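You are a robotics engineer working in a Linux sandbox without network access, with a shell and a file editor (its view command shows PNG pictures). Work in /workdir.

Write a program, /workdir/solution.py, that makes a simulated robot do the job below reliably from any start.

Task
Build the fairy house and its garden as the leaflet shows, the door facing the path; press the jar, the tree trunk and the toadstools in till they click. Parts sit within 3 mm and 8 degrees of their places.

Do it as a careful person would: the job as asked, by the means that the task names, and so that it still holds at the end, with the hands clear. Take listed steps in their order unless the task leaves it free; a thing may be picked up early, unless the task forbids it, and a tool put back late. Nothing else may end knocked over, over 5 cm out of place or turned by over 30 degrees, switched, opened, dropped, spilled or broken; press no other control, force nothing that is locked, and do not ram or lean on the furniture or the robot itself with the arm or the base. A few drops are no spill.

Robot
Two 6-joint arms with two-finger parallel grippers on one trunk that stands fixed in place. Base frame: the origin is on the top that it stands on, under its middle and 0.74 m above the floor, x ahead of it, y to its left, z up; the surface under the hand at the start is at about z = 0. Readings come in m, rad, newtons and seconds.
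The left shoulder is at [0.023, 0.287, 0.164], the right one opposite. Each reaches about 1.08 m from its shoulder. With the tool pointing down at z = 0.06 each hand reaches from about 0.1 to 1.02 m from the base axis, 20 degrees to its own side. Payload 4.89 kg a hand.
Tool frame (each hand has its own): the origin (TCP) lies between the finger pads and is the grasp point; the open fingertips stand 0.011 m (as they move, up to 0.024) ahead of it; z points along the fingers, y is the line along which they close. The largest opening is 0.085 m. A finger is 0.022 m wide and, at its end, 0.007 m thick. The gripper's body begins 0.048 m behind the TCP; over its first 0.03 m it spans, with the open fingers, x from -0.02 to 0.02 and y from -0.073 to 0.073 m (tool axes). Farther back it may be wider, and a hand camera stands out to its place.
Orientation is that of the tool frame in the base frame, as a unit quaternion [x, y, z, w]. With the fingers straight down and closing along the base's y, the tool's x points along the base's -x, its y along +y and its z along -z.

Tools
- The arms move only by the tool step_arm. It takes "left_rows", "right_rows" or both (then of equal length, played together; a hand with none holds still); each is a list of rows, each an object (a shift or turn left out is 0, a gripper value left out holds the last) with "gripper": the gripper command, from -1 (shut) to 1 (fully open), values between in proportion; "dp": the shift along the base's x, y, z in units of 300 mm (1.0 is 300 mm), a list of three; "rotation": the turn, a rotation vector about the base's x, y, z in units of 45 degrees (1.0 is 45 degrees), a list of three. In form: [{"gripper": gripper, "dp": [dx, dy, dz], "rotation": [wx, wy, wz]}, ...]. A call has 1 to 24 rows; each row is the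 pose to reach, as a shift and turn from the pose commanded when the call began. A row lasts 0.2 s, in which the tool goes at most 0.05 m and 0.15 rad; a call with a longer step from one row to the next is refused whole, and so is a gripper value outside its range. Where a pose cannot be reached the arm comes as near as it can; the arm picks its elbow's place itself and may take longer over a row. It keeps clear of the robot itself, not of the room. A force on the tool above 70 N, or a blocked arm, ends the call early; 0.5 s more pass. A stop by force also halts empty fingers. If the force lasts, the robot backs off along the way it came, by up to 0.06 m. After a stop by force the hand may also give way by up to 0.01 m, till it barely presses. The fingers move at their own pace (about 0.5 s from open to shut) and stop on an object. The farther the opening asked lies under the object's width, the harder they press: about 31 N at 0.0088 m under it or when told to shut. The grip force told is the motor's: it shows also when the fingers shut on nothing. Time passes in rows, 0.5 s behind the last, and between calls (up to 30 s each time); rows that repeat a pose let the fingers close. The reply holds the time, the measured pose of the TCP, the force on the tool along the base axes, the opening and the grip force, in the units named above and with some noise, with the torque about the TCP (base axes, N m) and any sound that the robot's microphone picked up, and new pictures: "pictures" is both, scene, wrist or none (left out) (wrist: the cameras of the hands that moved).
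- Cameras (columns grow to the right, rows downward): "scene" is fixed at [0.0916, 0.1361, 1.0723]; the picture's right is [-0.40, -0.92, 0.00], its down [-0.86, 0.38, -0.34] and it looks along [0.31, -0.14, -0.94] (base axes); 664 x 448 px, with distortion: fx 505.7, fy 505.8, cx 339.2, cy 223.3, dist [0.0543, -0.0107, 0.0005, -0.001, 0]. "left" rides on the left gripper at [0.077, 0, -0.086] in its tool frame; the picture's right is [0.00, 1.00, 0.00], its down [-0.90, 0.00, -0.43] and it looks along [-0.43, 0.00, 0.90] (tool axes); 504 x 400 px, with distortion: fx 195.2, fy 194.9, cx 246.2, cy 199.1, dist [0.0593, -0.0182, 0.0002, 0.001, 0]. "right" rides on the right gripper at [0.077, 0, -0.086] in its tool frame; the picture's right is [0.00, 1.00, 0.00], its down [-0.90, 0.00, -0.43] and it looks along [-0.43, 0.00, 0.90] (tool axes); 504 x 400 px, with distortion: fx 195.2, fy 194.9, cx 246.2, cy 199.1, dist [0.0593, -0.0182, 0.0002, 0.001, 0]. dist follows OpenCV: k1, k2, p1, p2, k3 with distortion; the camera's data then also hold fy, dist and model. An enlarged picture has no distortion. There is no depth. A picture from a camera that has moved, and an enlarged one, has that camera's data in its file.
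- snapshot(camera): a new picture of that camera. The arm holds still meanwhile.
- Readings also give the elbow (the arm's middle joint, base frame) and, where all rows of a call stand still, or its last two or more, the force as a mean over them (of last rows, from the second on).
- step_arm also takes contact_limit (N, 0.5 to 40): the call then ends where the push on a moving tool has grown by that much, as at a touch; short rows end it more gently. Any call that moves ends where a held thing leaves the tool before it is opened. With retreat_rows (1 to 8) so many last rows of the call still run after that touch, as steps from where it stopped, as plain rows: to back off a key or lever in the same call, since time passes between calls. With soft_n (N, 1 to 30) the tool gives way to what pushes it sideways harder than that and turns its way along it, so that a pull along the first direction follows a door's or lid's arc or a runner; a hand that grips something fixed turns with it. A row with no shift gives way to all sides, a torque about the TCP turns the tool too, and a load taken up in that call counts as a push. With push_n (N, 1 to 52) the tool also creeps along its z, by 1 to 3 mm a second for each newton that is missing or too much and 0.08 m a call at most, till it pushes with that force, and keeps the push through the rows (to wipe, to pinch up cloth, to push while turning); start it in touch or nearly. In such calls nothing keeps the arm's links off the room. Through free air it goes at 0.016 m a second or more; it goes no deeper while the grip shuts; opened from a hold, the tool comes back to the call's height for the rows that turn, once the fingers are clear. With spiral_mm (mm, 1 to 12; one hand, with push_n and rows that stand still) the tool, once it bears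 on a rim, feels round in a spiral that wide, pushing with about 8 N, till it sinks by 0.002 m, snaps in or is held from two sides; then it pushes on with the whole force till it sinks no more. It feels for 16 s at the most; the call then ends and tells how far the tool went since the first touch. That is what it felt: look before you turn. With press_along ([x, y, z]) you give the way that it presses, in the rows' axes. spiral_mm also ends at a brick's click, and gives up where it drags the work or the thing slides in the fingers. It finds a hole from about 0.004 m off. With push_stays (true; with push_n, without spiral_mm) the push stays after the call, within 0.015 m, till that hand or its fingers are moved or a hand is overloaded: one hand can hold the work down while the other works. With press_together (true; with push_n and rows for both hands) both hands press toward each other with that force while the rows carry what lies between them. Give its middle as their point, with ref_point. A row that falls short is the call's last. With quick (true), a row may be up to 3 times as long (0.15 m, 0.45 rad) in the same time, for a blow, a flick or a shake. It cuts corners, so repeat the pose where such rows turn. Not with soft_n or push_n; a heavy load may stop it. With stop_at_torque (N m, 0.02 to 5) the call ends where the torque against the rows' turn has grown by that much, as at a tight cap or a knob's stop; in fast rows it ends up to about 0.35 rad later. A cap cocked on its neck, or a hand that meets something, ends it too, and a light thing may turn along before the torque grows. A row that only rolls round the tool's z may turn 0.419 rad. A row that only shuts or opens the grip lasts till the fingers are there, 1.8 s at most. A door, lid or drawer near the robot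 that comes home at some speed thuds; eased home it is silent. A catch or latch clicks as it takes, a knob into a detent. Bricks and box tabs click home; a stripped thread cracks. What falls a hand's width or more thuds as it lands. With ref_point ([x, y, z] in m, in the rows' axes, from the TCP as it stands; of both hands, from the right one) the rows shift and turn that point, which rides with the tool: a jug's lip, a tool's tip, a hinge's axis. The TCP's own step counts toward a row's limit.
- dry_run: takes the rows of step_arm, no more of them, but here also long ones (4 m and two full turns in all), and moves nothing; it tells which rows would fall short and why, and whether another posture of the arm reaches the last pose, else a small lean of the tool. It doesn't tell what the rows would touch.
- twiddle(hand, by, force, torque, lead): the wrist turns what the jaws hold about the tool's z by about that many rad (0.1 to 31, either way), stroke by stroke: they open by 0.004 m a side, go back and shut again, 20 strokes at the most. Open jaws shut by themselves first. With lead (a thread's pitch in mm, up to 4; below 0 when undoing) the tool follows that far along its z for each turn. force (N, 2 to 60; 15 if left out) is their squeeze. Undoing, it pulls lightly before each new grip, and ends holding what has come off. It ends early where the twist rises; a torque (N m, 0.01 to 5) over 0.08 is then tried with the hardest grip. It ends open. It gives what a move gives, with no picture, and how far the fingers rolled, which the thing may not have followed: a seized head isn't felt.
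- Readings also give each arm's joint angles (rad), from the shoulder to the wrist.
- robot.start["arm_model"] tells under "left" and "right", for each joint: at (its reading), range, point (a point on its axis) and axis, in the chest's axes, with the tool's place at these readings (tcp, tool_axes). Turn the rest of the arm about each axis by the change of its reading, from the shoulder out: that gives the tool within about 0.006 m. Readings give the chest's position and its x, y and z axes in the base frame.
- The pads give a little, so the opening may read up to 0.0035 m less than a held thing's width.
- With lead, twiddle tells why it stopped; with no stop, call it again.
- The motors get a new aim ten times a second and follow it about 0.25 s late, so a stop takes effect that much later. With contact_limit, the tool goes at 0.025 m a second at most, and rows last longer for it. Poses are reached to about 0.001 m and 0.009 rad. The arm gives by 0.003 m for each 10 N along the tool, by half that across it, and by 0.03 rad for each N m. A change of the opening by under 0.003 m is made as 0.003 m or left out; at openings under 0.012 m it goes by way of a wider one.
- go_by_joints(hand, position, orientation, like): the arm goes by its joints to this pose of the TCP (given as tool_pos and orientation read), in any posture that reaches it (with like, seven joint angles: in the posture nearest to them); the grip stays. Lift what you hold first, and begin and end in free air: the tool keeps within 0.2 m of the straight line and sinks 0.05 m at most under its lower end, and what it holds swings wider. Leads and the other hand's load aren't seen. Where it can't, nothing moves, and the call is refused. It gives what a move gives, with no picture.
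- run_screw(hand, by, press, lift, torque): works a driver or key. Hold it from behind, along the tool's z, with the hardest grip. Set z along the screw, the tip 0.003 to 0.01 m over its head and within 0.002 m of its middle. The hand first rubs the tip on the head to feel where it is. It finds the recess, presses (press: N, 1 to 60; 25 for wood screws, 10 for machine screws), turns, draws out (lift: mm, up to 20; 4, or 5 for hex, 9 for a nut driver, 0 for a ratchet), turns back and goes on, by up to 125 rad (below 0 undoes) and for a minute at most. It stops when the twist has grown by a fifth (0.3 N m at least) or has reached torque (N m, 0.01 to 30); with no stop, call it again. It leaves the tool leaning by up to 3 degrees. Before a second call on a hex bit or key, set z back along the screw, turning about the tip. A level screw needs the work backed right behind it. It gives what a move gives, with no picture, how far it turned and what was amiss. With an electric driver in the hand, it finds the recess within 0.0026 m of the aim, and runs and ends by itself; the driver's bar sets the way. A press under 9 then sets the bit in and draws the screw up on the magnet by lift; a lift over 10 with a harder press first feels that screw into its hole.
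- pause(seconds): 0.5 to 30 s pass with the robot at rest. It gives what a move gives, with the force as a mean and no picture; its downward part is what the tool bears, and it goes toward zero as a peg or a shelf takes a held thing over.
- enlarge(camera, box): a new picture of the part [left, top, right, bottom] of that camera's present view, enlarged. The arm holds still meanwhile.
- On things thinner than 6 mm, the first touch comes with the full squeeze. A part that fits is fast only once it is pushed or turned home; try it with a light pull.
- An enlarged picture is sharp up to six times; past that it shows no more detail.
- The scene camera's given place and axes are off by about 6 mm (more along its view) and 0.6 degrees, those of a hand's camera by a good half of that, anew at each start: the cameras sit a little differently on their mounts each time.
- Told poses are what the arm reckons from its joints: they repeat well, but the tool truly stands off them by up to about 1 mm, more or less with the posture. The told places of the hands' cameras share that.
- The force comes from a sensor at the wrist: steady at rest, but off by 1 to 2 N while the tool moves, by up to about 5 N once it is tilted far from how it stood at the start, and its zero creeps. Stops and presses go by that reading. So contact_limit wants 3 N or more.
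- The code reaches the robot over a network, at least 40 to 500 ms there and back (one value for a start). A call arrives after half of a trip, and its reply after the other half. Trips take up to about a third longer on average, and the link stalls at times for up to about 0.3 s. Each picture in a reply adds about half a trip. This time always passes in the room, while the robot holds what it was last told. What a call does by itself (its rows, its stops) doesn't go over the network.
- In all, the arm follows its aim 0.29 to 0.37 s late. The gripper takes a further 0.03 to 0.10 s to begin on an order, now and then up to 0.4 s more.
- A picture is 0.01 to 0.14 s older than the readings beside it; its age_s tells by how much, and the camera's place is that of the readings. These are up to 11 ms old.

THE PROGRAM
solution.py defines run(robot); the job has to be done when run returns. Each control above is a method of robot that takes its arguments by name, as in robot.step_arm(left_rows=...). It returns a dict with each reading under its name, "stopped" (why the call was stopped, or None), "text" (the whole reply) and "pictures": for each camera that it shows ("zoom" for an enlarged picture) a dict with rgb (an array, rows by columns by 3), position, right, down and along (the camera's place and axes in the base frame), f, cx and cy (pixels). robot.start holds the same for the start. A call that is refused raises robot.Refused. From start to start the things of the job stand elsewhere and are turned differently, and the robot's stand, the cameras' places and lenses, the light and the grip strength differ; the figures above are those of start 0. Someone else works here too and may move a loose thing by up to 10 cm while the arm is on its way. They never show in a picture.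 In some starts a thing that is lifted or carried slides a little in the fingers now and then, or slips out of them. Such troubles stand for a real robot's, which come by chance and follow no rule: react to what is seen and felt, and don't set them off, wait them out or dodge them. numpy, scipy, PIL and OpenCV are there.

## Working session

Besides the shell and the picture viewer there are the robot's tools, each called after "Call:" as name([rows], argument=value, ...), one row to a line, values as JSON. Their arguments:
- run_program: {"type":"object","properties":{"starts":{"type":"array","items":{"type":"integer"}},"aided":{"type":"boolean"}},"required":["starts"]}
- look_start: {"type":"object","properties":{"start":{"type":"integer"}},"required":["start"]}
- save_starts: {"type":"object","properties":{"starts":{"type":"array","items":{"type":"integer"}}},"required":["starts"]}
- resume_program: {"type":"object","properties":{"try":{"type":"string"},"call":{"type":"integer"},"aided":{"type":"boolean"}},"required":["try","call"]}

Start 0 reads:
t: 0.0
left_tool_pos: [0.5423, 0.1449, 0.275]
left_orientation: [-0.001, 1.0, 0.0, 0.0]
left_force: [0.0, 0.0, 0.0]
left_ft_torque: [0.0, 0.0, 0.0]
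left_width: 0.0853
left_gripper_force: 0.1
left_joint angles: [0.276, 0.124, 0.0, 1.621, 1.747, 1.571, 0.276]
left_elbow: [0.1091, 0.3988, 0.586]
right_tool_pos: [0.5792, -0.3534, 0.2752]
right_orientation: [-0.001, 1.0, 0.0, 0.0]
right_force: [0.0, 0.0, 0.0]
right_ft_torque: [0.0, 0.0, 0.0]
right_width: 0.0853
right_gripper_force: 0.1
right_joint angles: [-0.133, 0.047, 0.0, 1.707, 1.754, 1.571, -0.133]
right_elbow: [0.0812, -0.416, 0.5891]
chest position: [-0.0001, -0.0, 0.1641]
chest axes: [[1.0, 0.0004, 0.0], [-0.0004, 1.0, 0.0], [0.0, 0.0, 1.0]]
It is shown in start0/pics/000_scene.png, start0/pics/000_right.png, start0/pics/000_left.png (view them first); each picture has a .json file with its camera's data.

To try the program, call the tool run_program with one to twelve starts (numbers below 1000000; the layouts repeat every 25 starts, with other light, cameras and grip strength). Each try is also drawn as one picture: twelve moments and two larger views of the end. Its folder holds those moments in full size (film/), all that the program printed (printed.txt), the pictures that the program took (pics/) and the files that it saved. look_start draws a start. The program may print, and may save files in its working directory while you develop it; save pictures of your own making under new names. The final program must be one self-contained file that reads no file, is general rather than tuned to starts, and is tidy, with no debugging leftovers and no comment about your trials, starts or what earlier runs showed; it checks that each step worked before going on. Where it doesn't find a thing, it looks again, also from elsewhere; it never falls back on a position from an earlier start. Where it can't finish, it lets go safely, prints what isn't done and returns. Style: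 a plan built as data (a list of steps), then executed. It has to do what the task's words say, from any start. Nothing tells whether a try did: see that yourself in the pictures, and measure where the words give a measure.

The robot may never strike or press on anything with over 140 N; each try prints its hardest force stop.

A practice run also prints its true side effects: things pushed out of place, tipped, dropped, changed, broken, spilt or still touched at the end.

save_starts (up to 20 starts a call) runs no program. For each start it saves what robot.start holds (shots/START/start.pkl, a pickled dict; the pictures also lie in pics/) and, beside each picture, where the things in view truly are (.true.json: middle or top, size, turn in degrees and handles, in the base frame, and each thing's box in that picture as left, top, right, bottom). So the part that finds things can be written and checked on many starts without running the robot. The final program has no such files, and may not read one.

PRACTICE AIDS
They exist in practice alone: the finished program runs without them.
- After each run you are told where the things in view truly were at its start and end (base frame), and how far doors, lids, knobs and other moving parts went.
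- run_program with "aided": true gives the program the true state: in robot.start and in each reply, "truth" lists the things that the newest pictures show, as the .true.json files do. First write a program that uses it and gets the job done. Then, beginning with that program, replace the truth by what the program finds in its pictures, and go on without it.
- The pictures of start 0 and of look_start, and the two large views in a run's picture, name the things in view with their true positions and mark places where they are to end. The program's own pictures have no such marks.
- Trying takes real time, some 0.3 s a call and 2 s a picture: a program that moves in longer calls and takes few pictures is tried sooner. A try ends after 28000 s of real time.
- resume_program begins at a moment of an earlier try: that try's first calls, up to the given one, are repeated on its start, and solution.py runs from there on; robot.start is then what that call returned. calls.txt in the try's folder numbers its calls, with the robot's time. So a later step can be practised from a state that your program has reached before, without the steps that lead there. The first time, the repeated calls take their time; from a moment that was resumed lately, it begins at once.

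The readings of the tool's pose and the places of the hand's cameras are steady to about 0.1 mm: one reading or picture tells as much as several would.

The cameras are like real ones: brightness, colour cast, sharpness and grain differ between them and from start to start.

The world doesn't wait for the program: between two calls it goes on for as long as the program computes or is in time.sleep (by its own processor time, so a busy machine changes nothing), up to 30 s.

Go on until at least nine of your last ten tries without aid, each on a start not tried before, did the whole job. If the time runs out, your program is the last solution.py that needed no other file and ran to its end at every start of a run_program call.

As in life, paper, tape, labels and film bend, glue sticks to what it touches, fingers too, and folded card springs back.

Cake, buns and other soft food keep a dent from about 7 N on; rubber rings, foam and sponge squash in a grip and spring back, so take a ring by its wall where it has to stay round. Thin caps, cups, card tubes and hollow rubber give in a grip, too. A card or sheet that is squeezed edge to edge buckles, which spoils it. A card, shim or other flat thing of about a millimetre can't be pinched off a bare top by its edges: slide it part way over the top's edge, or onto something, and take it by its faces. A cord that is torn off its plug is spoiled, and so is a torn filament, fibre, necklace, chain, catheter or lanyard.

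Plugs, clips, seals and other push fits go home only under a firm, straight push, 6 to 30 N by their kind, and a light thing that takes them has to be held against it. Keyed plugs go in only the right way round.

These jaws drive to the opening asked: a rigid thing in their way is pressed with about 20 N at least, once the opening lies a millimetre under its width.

```bash
cd /workdir; ls -laR . | head -50; cat start0/pics/*.json; nproc; free -g; python3 -c "import cv2, numpy, scipy; print(cv2.__version__, numpy.__version__, scipy.__version__)"; pip list 2>/dev/null
```

```text
.:
total 16
drwxr-xr-x  4 agent agent 4096 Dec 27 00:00 .
drwxr-xr-x 22 root  root  4096 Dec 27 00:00 ..
drwxr-xr-x  2 agent agent 4096 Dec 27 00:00 pics
drwxr-xr-x  3 agent agent 4096 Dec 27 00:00 start0

./pics:
total 8
drwxr-xr-x 2 agent agent 4096 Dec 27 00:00 .
drwxr-xr-x 4 agent agent 4096 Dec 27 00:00 ..

./start0:
total 12
drwxr-xr-x 3 agent agent 4096 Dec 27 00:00 .
drwxr-xr-x 4 agent agent 4096 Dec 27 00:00 ..
drwxr-xr-x 2 agent agent 4096 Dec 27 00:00 pics

./start0/pics:
total 1044
drwxr-xr-x 2 agent agent   4096 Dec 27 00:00 .
drwxr-xr-x 3 agent agent   4096 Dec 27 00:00 ..
-rw-r--r-- 1 agent agent    274 Jan  1  1970 000_left.json
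-rw-r--r-- 1 agent agent 302799 Jan  1  1970 000_left.png
-rw-r--r-- 1 agent agent    271 Jan  1  1970 000_right.json
-rw-r--r-- 1 agent agent 267746 Jan  1  1970 000_right.png
-rw-r--r-- 1 agent agent    275 Jan  1  1970 000_scene.json
-rw-r--r-- 1 agent agent 473067 Jan  1  1970 000_scene.png
{"position": [0.4652, 0.1453, 0.3604], "right": [-0.0025, 1.0, -0.0014], "down": [0.9015, 0.0028, 0.4328], "along": [0.4328, -0.0002, -0.9015], "f": 195.2, "cx": 246.2, "cy": 199.1, "fy": 194.9, "dist": [0.0593, -0.0182, 0.0002, 0.001, 0], "model": "radial", "age_s": 0.026}{"position": [0.5024, -0.3533, 0.36], "right": [-0.0024, 1.0, -0.001], "down": [0.9016, 0.0026, 0.4326], "along": [0.4326, 0.0002, -0.9016], "f": 195.2, "cx": 246.2, "cy": 199.1, "fy": 194.9, "dist": [0.0593, -0.0182, 0.0002, 0.001, 0], "model": "radial", "age_s": 0.047}{"position": [0.0916, 0.1361, 1.0723], "right": [-0.3994, -0.9168, 0.0], "down": [-0.8617, 0.3754, -0.3414], "along": [0.313, -0.1364, -0.9399], "f": 505.7, "cx": 339.2, "cy": 223.3, "fy": 505.8, "dist": [0.0543, -0.0107, 0.0005, -0.001, 0], "model": "radial", "age_s": 0.12}2
               total        used        free      shared  buff/cache   available
Mem:               3           0           3           0           0           3
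Swap:              0           0           0
4.12.0 2.3.5 1.16.1
```

View /workdir/start0/pics/000_scene.png

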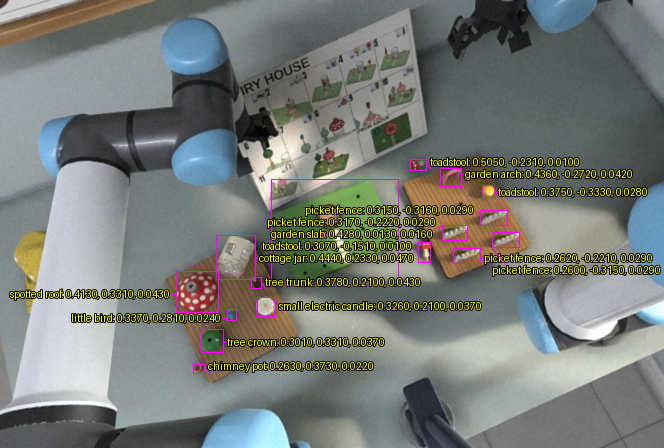

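View /workdir/start0/pics/000_right.png

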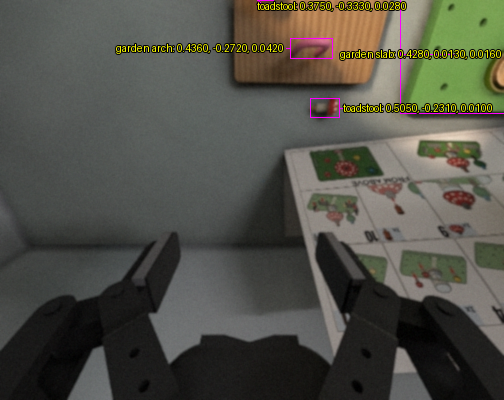

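View /workdir/start0/pics/000_left.png

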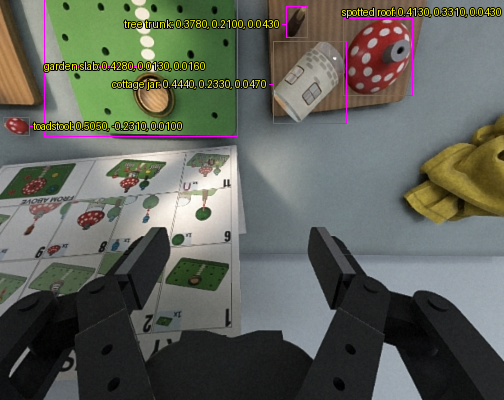

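Call:
save_starts(starts=[0,1,2,3,4,5,6,7,8,9,10,11])

```text
shots/0: start.pkl, pics/000_scene.true.json, pics/000_right.true.json, pics/000_left.true.json
shots/1: start.pkl, pics/000_scene.true.json, pics/000_right.true.json, pics/000_left.true.json
shots/2: start.pkl, pics/000_scene.true.json, pics/000_right.true.json, pics/000_left.true.json
shots/3: start.pkl, pics/000_scene.true.json, pics/000_right.true.json, pics/000_left.true.json
shots/4: start.pkl, pics/000_scene.true.json, pics/000_right.true.json, pics/000_left.true.json
shots/5: start.pkl, pics/000_scene.true.json, pics/000_right.true.json, pics/000_left.true.json
shots/6: start.pkl, pics/000_scene.true.json, pics/000_right.true.json, pics/000_left.true.json
shots/7: start.pkl, pics/000_scene.true.json, pics/000_right.true.json, pics/000_left.true.json
shots/8: start.pkl, pics/000_scene.true.json, pics/000_right.true.json, pics/000_left.true.json
shots/9: start.pkl, pics/000_scene.true.json, pics/000_right.true.json, pics/000_left.true.json
shots/10: start.pkl, pics/000_scene.true.json, pics/000_right.true.json, pics/000_left.true.json
shots/11: start.pkl, pics/000_scene.true.json, pics/000_right.true.json, pics/000_left.true.json
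```

Call:
look_start(start=1)

```text
t: 0.0
left_tool_pos: [0.5546, 0.3867, 0.2779]
left_orientation: [0.0, 1.0, 0.0, 0.0]
left_force: [0.0, 0.0, 0.0]
left_ft_torque: [0.0, 0.0, 0.0]
left_width: 0.0851
left_gripper_force: 0.1
left_joint angles: [-0.206, -0.021, 0.0, 1.768, 1.749, 1.571, -0.206]
left_elbow: [0.053, 0.411, 0.5891]
right_tool_pos: [0.3856, -0.0461, 0.3291]
right_orientation: [0.0, 1.0, 0.0, 0.0]
right_force: [0.0, 0.0, 0.0]
right_ft_torque: [0.0, 0.0, 0.0]
right_width: 0.0851
right_gripper_force: 0.0
right_joint angles: [0.581, -0.033, 0.0, 1.649, 1.616, 1.571, 0.581]
right_elbow: [0.0438, -0.4221, 0.5891]
chest position: [0.0001, 0.0001, 0.1639]
chest axes: [[1.0, 0.0, 0.0], [0.0, 1.0, 0.0], [0.0, 0.0, 1.0]]
pictures: runs/002_start1/pics/000_scene.png, runs/002_start1/pics/000_right.png, runs/002_start1/pics/000_left.png
```

```bash
cd /workdir; ls -R shots/0; python3 -c "
import json,pickle
for c in ['scene','left','right']:
    d=json.load(open(f'shots/0/pics/000_{c}.true.json'))
    print(c)
    if isinstance(d,list):
        for x in d: print(x)
    else: print(d)
s=pickle.load(open('shots/0/start.pkl','rb'))
for k,v in s.items():
    if k!='pictures': print(k,':',v)
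for k,v in s['pictures'].items():
    print(k,{a:(b if a!='rgb' else b.shape) for a,b in v.items()})
"
```

```text
shots/0:
pics
start.pkl

shots/0/pics:
000_left.json
000_left.png
000_left.true.json
000_right.json
000_right.png
000_right.true.json
000_scene.json
000_scene.png
000_scene.true.json
scene
{'time_s': 0.0, 'things': [{'name': 'garden slab', 'centre': [0.428, 0.013, 0.016], 'size': [0.24, 0.17, 0.032], 'yaw': -91.0, 'tilt': 0, 'foot_top_z': [0.0, 0.032], 'box': [271, 179, 398, 285]}, {'name': 'small electric candle', 'centre': [0.326, 0.21, 0.037], 'size': [0.036, 0.036, 0.037], 'yaw': -3.0, 'tilt': 0, 'foot_top_z': [0.018, 0.055], 'box': [257, 297, 275, 316]}, {'name': 'spotted roof', 'centre': [0.413, 0.331, 0.043], 'size': [0.086, 0.086, 0.05], 'yaw': 96.0, 'tilt': 0, 'foot_top_z': [0.018, 0.068], 'box': [176, 271, 218, 312]}, {'name': 'chimney pot', 'centre': [0.263, 0.373, 0.022], 'size': [0.016, 0.016, 0.03], 'yaw': 119.0, 'tilt': 1, 'foot_top_z': [0.007, 0.037], 'box': [193, 364, 204, 373]}, {'name': 'tree crown', 'centre': [0.301, 0.331, 0.037], 'size': [0.043, 0.041, 0.038], 'yaw': 96.0, 'tilt': 0, 'foot_top_z': [0.018, 0.056], 'box': [201, 329, 223, 352]}, {'name': 'little bird', 'centre': [0.337, 0.281, 0.024], 'size': [0.016, 0.024, 0.034], 'yaw': -84.0, 'tilt': 0, 'foot_top_z': [0.007, 0.041], 'box': [227, 309, 236, 320]}, {'name': 'picket fence', 'centre': [0.262, -0.221, 0.029], 'size': [0.058, 0.006, 0.044], 'yaw': -91.0, 'tilt': 0, 'foot_top_z': [0.007, 0.051], 'box': [453, 248, 480, 263]}, {'name': 'picket fence', 'centre': [0.26, -0.315, 0.029], 'size': [0.058, 0.006, 0.044], 'yaw': -91.0, 'tilt': 0, 'foot_top_z': [0.007, 0.051], 'box': [492, 232, 519, 247]}, {'name': 'picket fence', 'centre': [0.317, -0.222, 0.029], 'size': [0.058, 0.006,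 0.044], 'yaw': -91.0, 'tilt': 0, 'foot_top_z': [0.007, 0.051], 'box': [442, 225, 467, 240]}, {'name': 'picket fence', 'centre': [0.315, -0.316, 0.029], 'size': [0.058, 0.006, 0.044], 'yaw': -91.0, 'tilt': 0, 'foot_top_z': [0.007, 0.051], 'box': [480, 210, 507, 225]}, {'name': 'garden arch', 'centre': [0.436, -0.272, 0.042], 'size': [0.045, 0.009, 0.069], 'yaw': -91.0, 'tilt': 0, 'foot_top_z': [0.007, 0.076], 'box': [440, 168, 461, 186]}, {'name': 'cottage jar', 'centre': [0.444, 0.233, 0.047], 'size': [0.058, 0.058, 0.078], 'yaw': 136.0, 'tilt': 90, 'foot_top_z': [0.018, 0.076], 'box': [216, 235, 255, 279]}, {'name': 'tree trunk', 'centre': [0.378, 0.21, 0.043], 'size': [0.017, 0.017, 0.071], 'yaw': 96.0, 'tilt': 0, 'foot_top_z': [0.007, 0.078], 'box': [251, 277, 261, 288]}, {'name': 'toadstool', 'centre': [0.307, -0.151, 0.01], 'size': [0.026, 0.026, 0.042], 'yaw': 124.0, 'tilt': 73, 'foot_top_z': [-0.012, 0.031], 'box': [418, 242, 430, 262]}, {'name': 'toadstool', 'centre': [0.505, -0.231, 0.01], 'size': [0.026, 0.026, 0.042], 'yaw': -46.0, 'tilt': 73, 'foot_top_z': [-0.012, 0.031], 'box': [410, 159, 426, 170]}, {'name': 'toadstool', 'centre': [0.375, -0.333, 0.028], 'size': [0.026, 0.026, 0.042], 'yaw': 89.0, 'tilt': 0, 'foot_top_z': [0.007, 0.049], 'box': [482, 185, 494, 197]}]}
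left
{'time_s': 0.0, 'things': [{'name': 'garden slab', 'centre': [0.428, 0.013, 0.016], 'size': [0.24, 0.17, 0.032], 'yaw': -91.0, 'tilt': 0, 'foot_top_z': [0.0, 0.032], 'box': [44, -5, 237, 136]}, {'name': 'small electric candle', 'centre': [0.326, 0.21, 0.037], 'size': [0.036, 0.036, 0.037], 'yaw': -3.0, 'tilt': 0, 'foot_top_z': [0.018, 0.055]}, {'name': 'spotted roof', 'centre': [0.413, 0.331, 0.043], 'size': [0.086, 0.086, 0.05], 'yaw': 96.0, 'tilt': 0, 'foot_top_z': [0.018, 0.068], 'box': [343, 18, 412, 95]}, {'name': 'chimney pot', 'centre': [0.263, 0.373, 0.022], 'size': [0.016, 0.016, 0.03], 'yaw': 119.0, 'tilt': 1, 'foot_top_z': [0.007, 0.037]}, {'name': 'tree crown', 'centre': [0.301, 0.331, 0.037], 'size': [0.043, 0.041, 0.038], 'yaw': 96.0, 'tilt': 0, 'foot_top_z': [0.018, 0.056]}, {'name': 'little bird', 'centre': [0.337, 0.281, 0.024], 'size': [0.016, 0.024, 0.034], 'yaw': -84.0, 'tilt': 0, 'foot_top_z': [0.007, 0.041]}, {'name': 'picket fence', 'centre': [0.262, -0.221, 0.029], 'size': [0.058, 0.006, 0.044], 'yaw': -91.0, 'tilt': 0, 'foot_top_z': [0.007, 0.051]}, {'name': 'picket fence', 'centre': [0.26, -0.315, 0.029], 'size': [0.058, 0.006, 0.044], 'yaw': -91.0, 'tilt': 0, 'foot_top_z': [0.007, 0.051]}, {'name': 'picket fence', 'centre': [0.317, -0.222, 0.029], 'size': [0.058, 0.006, 0.044], 'yaw': -91.0, 'tilt': 0, 'foot_top_z': [0.007, 0.051]}, {'name': 'picket fence', 'centre': [0.315, -0.316, 0.029], 'size': [0.058, 0.006, 0.044], 'yaw': -91.0, 'tilt': 0, 'foot_top_z': [0.007, 0.051]}, {'name': 'garden arch', 'centre': [0.436, -0.272, 0.042], 'size': [0.045, 0.009, 0.069], 'yaw': -91.0, 'tilt': 0, 'foot_top_z': [0.007, 0.076]}, {'name': 'cottage jar', 'centre': [0.444, 0.233, 0.047], 'size': [0.058, 0.058, 0.078], 'yaw': 136.0, 'tilt': 90, 'foot_top_z':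 [0.018, 0.076], 'box': [273, 41, 346, 123]}, {'name': 'tree trunk', 'centre': [0.378, 0.21, 0.043], 'size': [0.017, 0.017, 0.071], 'yaw': 96.0, 'tilt': 0, 'foot_top_z': [0.007, 0.078], 'box': [286, 6, 307, 37]}, {'name': 'toadstool', 'centre': [0.307, -0.151, 0.01], 'size': [0.026, 0.026, 0.042], 'yaw': 124.0, 'tilt': 73, 'foot_top_z': [-0.012, 0.031]}, {'name': 'toadstool', 'centre': [0.505, -0.231, 0.01], 'size': [0.026, 0.026, 0.042], 'yaw': -46.0, 'tilt': 73, 'foot_top_z': [-0.012, 0.031], 'box': [3, 117, 29, 135]}, {'name': 'toadstool', 'centre': [0.375, -0.333, 0.028], 'size': [0.026, 0.026, 0.042], 'yaw': 89.0, 'tilt': 0, 'foot_top_z': [0.007, 0.049]}]}
right
{'time_s': 0.0, 'things': [{'name': 'garden slab', 'centre': [0.428, 0.013, 0.016], 'size': [0.24, 0.17, 0.032], 'yaw': -91.0, 'tilt': 0, 'foot_top_z': [0.0, 0.032], 'box': [400, -6, 509, 113]}, {'name': 'small electric candle', 'centre': [0.326, 0.21, 0.037], 'size': [0.036, 0.036, 0.037], 'yaw': -3.0, 'tilt': 0, 'foot_top_z': [0.018, 0.055]}, {'name': 'spotted roof', 'centre': [0.413, 0.331, 0.043], 'size': [0.086, 0.086, 0.05], 'yaw': 96.0, 'tilt': 0, 'foot_top_z': [0.018, 0.068]}, {'name': 'chimney pot', 'centre': [0.263, 0.373, 0.022], 'size': [0.016, 0.016, 0.03], 'yaw': 119.0, 'tilt': 1, 'foot_top_z': [0.007, 0.037]}, {'name': 'tree crown', 'centre': [0.301, 0.331, 0.037], 'size': [0.043, 0.041, 0.038], 'yaw': 96.0, 'tilt': 0, 'foot_top_z': [0.018, 0.056]}, {'name': 'little bird', 'centre': [0.337, 0.281, 0.024], 'size': [0.016, 0.024, 0.034], 'yaw': -84.0, 'tilt': 0, 'foot_top_z': [0.007, 0.041]}, {'name': 'picket fence', 'centre': [0.262, -0.221, 0.029], 'size': [0.058, 0.006, 0.044], 'yaw': -91.0, 'tilt': 0, 'foot_top_z': [0.007, 0.051]}, {'name': 'picket fence', 'centre': [0.26, -0.315, 0.029], 'size':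 [0.058, 0.006, 0.044], 'yaw': -91.0, 'tilt': 0, 'foot_top_z': [0.007, 0.051]}, {'name': 'picket fence', 'centre': [0.317, -0.222, 0.029], 'size': [0.058, 0.006, 0.044], 'yaw': -91.0, 'tilt': 0, 'foot_top_z': [0.007, 0.051]}, {'name': 'picket fence', 'centre': [0.315, -0.316, 0.029], 'size': [0.058, 0.006, 0.044], 'yaw': -91.0, 'tilt': 0, 'foot_top_z': [0.007, 0.051]}, {'name': 'garden arch', 'centre': [0.436, -0.272, 0.042], 'size': [0.045, 0.009, 0.069], 'yaw': -91.0, 'tilt': 0, 'foot_top_z': [0.007, 0.076], 'box': [290, 38, 332, 58]}, {'name': 'cottage jar', 'centre': [0.444, 0.233, 0.047], 'size': [0.058, 0.058, 0.078], 'yaw': 136.0, 'tilt': 90, 'foot_top_z': [0.018, 0.076]}, {'name': 'tree trunk', 'centre': [0.378, 0.21, 0.043], 'size': [0.017, 0.017, 0.071], 'yaw': 96.0, 'tilt': 0, 'foot_top_z': [0.007, 0.078]}, {'name': 'toadstool', 'centre': [0.307, -0.151, 0.01], 'size': [0.026, 0.026, 0.042], 'yaw': 124.0, 'tilt': 73, 'foot_top_z': [-0.012, 0.031]}, {'name': 'toadstool', 'centre': [0.505, -0.231, 0.01], 'size': [0.026, 0.026, 0.042], 'yaw': -46.0, 'tilt': 73, 'foot_top_z': [-0.012, 0.031], 'box': [310, 98, 339, 117]}, {'name': 'toadstool', 'centre': [0.375, -0.333, 0.028], 'size': [0.026, 0.026, 0.042], 'yaw': 89.0, 'tilt': 0, 'foot_top_z': [0.007, 0.049], 'box': [257, -5, 273, 0]}]}
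stopped : None
text : t: 0.0
left_tool_pos: [0.5423, 0.1449, 0.275]
left_orientation: [-0.001, 1.0, 0.0, 0.0]
left_force: [0.0, 0.0, 0.0]
left_ft_torque: [0.0, 0.0, 0.0]
left_width: 0.0853
left_gripper_force: 0.1
left_joint angles: [0.276, 0.124, 0.0, 1.621, 1.747, 1.571, 0.276]
left_elbow: [0.1091, 0.3988, 0.586]
right_tool_pos: [0.5792, -0.3534, 0.2752]
right_orientation: [-0.001, 1.0, 0.0, 0.0]
right_force: [0.0, 0.0, 0.0]
right_ft_torque: [0.0, 0.0, 0.0]
right_width: 0.0853
right_gripper_force: 0.1
right_joint angles: [-0.133, 0.047, 0.0, 1.707, 1.754, 1.571, -0.133]
right_elbow: [0.0812, -0.416, 0.5891]
chest position: [-0.0001, -0.0, 0.1641]
chest axes: [[1.0, 0.0004, 0.0], [-0.0004, 1.0, 0.0], [0.0, 0.0, 1.0]]
t : 0.0
left_tool_pos : [0.5423, 0.1449, 0.275]
left_orientation : [-0.001, 1.0, 0.0, 0.0]
left_force : [0.0, 0.0, 0.0]
left_ft_torque : [0.0, 0.0, 0.0]
left_width : 0.0853
left_gripper_force : 0.1
left_joint angles : [0.276, 0.124, 0.0, 1.621, 1.747, 1.571, 0.276]
left_elbow : [0.1091, 0.3988, 0.586]
right_tool_pos : [0.5792, -0.3534, 0.2752]
right_orientation : [-0.001, 1.0, 0.0, 0.0]
right_force : [0.0, 0.0, 0.0]
right_ft_torque : [0.0, 0.0, 0.0]
right_width : 0.0853
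right_gripper_force : 0.1
right_joint angles : [-0.133, 0.047, 0.0, 1.707, 1.754, 1.571, -0.133]
right_elbow : [0.0812, -0.416, 0.5891]
chest position : [-0.0001, -0.0, 0.1641]
chest axes : [[1.0, 0.0004, 0.0], [-0.0004, 1.0, 0.0], [0.0, 0.0, 1.0]]
arm_model : {'left': {'at': [0.27506, 0.12479, 0.0, 1.62228, 1.74777, 1.57097, 0.27576], 'range': [[-2.96706, 2.96706], [-1.65806, 1.95477], [0.0, 0.0], [0.03491, 2.86234], [-1.15192, 4.76475], [-2.96706, 2.96706], [-3.05433, 3.05433]], 'point': [[0.06, 0.42, 0.0], [0.0225, 0.2872, 0.0], [0.0225, 0.2872, 0.0], [0.109, 0.3989, 0.4217], [0.4804, 0.2941, 0.353], [0.4459, 0.1718, 0.353], [0.5422, 0.1447, 0.2531]], 'axis': [[0.0, 0.0, -1.0], [0.2716, 0.9624, 0.0], [0.0, 0.0, 0.0], [0.2716, 0.9624, 0.0], [-0.2716, -0.9624, 0.0], [0.9624, -0.2716, 0.0007], [-0.0007, 0.0001, 1.0]], 'slides': [False, False, False, False, False, False, False], 'tcp': [0.5423, 0.1447, 0.111], 'tool_axes': [[-1.0, -0.0006, -0.0007], [-0.0006, 1.0, -0.0001], [0.0007, -0.0001, -1.0]]}, 'right': {'at': [-0.13212, 0.04782, 0.0, 1.70606, 1.75423, 1.57045, -0.13265], 'range': [[-2.96706, 2.96706], [-1.65806, 1.95477], [0.0, 0.0], [0.03491, 2.86234], [-1.15192, 4.76475], [-2.96706, 2.96706], [-3.05433, 3.05433]], 'point': [[0.06, -0.42, 0.0], [0.0782, -0.2832, 0.0], [0.0782, -0.2832, 0.0], [0.081, -0.4157, 0.4246], [0.4631, -0.4665, 0.3532], [0.4799, -0.3406, 0.3532], [0.579, -0.3538, 0.2532]], 'axis': [[0.0, 0.0, 1.0], [0.1318, 0.9913, 0.0], [0.0, 0.0, 0.0], [0.1318, 0.9913, 0.0], [-0.1318, -0.9913, 0.0], [-0.9913, 0.1318, -0.0004], [0.0005, 0.0003, -1.0]], 'slides': [False, False, False, False, False, False, False], 'tcp': [0.5791, -0.3537, 0.1112], 'tool_axes': [[-1.0, -0.0006, -0.0005], [-0.0006, 1.0, 0.0003], [0.0005, 0.0003, -1.0]]}}
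scene {'position': array([0.0916, 0.1361, 1.0723]), 'right': array([-0.3994, -0.9168,  0.    ]), 'down': array([-0.8617,  0.3754, -0.3414]), 'along': array([ 0.313 , -0.1364, -0.9399]), 'f': 505.7, 'cx': 339.2, 'cy': 223.3, 'fy': 505.8, 'dist': array([ 0.0543, -0.0107,  0.0005, -0.001 ,  0.    ]), 'model': 'radial', 'age_s': 0.12, 'rgb': (448, 664, 3)}
right {'position': array([ 0.5024, -0.3533,  0.36  ]), 'right': array([-0.0024,  1.    , -0.001 ]), 'down': array([0.9016, 0.0026, 0.4326]), 'along': array([ 4.326e-01,  2.000e-04, -9.016e-01]), 'f': 195.2, 'cx': 246.2, 'cy': 199.1, 'fy': 194.9, 'dist': array([ 0.0593, -0.0182,  0.0002,  0.001 ,  0.    ]), 'model': 'radial', 'age_s': 0.047, 'rgb': (400, 504, 3)}
left {'position': array([0.4652, 0.1453, 0.3604]), 'right': array([-0.0025,  1.    , -0.0014]), 'down': array([0.9015, 0.0028, 0.4328]), 'along': array([ 4.328e-01, -2.000e-04, -9.015e-01]), 'f': 195.2, 'cx': 246.2, 'cy': 199.1, 'fy': 194.9, 'dist': array([ 0.0593, -0.0182,  0.0002,  0.001 ,  0.    ]), 'model': 'radial', 'age_s': 0.026, 'rgb': (400, 504, 3)}
```

View /workdir/runs/002_start1/pics/000_scene.png

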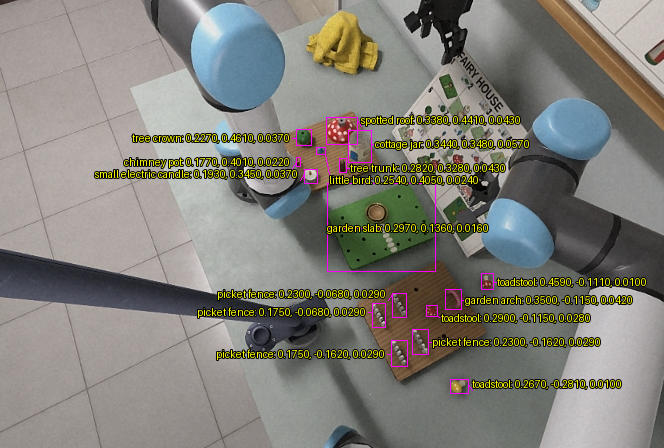

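Call:
save_starts(starts=[12,13,14,15,16,17,18,19,20,21,22,23,24])

```text
shots/12: start.pkl, pics/000_scene.true.json, pics/000_right.true.json, pics/000_left.true.json
shots/13: start.pkl, pics/000_scene.true.json, pics/000_right.true.json, pics/000_left.true.json
shots/14: start.pkl, pics/000_scene.true.json, pics/000_right.true.json, pics/000_left.true.json
shots/15: start.pkl, pics/000_scene.true.json, pics/000_right.true.json, pics/000_left.true.json
shots/16: start.pkl, pics/000_scene.true.json, pics/000_right.true.json, pics/000_left.true.json
shots/17: start.pkl, pics/000_scene.true.json, pics/000_right.true.json, pics/000_left.true.json
shots/18: start.pkl, pics/000_scene.true.json, pics/000_right.true.json, pics/000_left.true.json
shots/19: start.pkl, pics/000_scene.true.json, pics/000_right.true.json, pics/000_left.true.json
shots/20: start.pkl, pics/000_scene.true.json, pics/000_right.true.json, pics/000_left.true.json
shots/21: start.pkl, pics/000_scene.true.json, pics/000_right.true.json, pics/000_left.true.json
shots/22: start.pkl, pics/000_scene.true.json, pics/000_right.true.json, pics/000_left.true.json
shots/23: start.pkl, pics/000_scene.true.json, pics/000_right.true.json, pics/000_left.true.json
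shots/24: start.pkl, pics/000_scene.true.json, pics/000_right.true.json, pics/000_left.true.json
```

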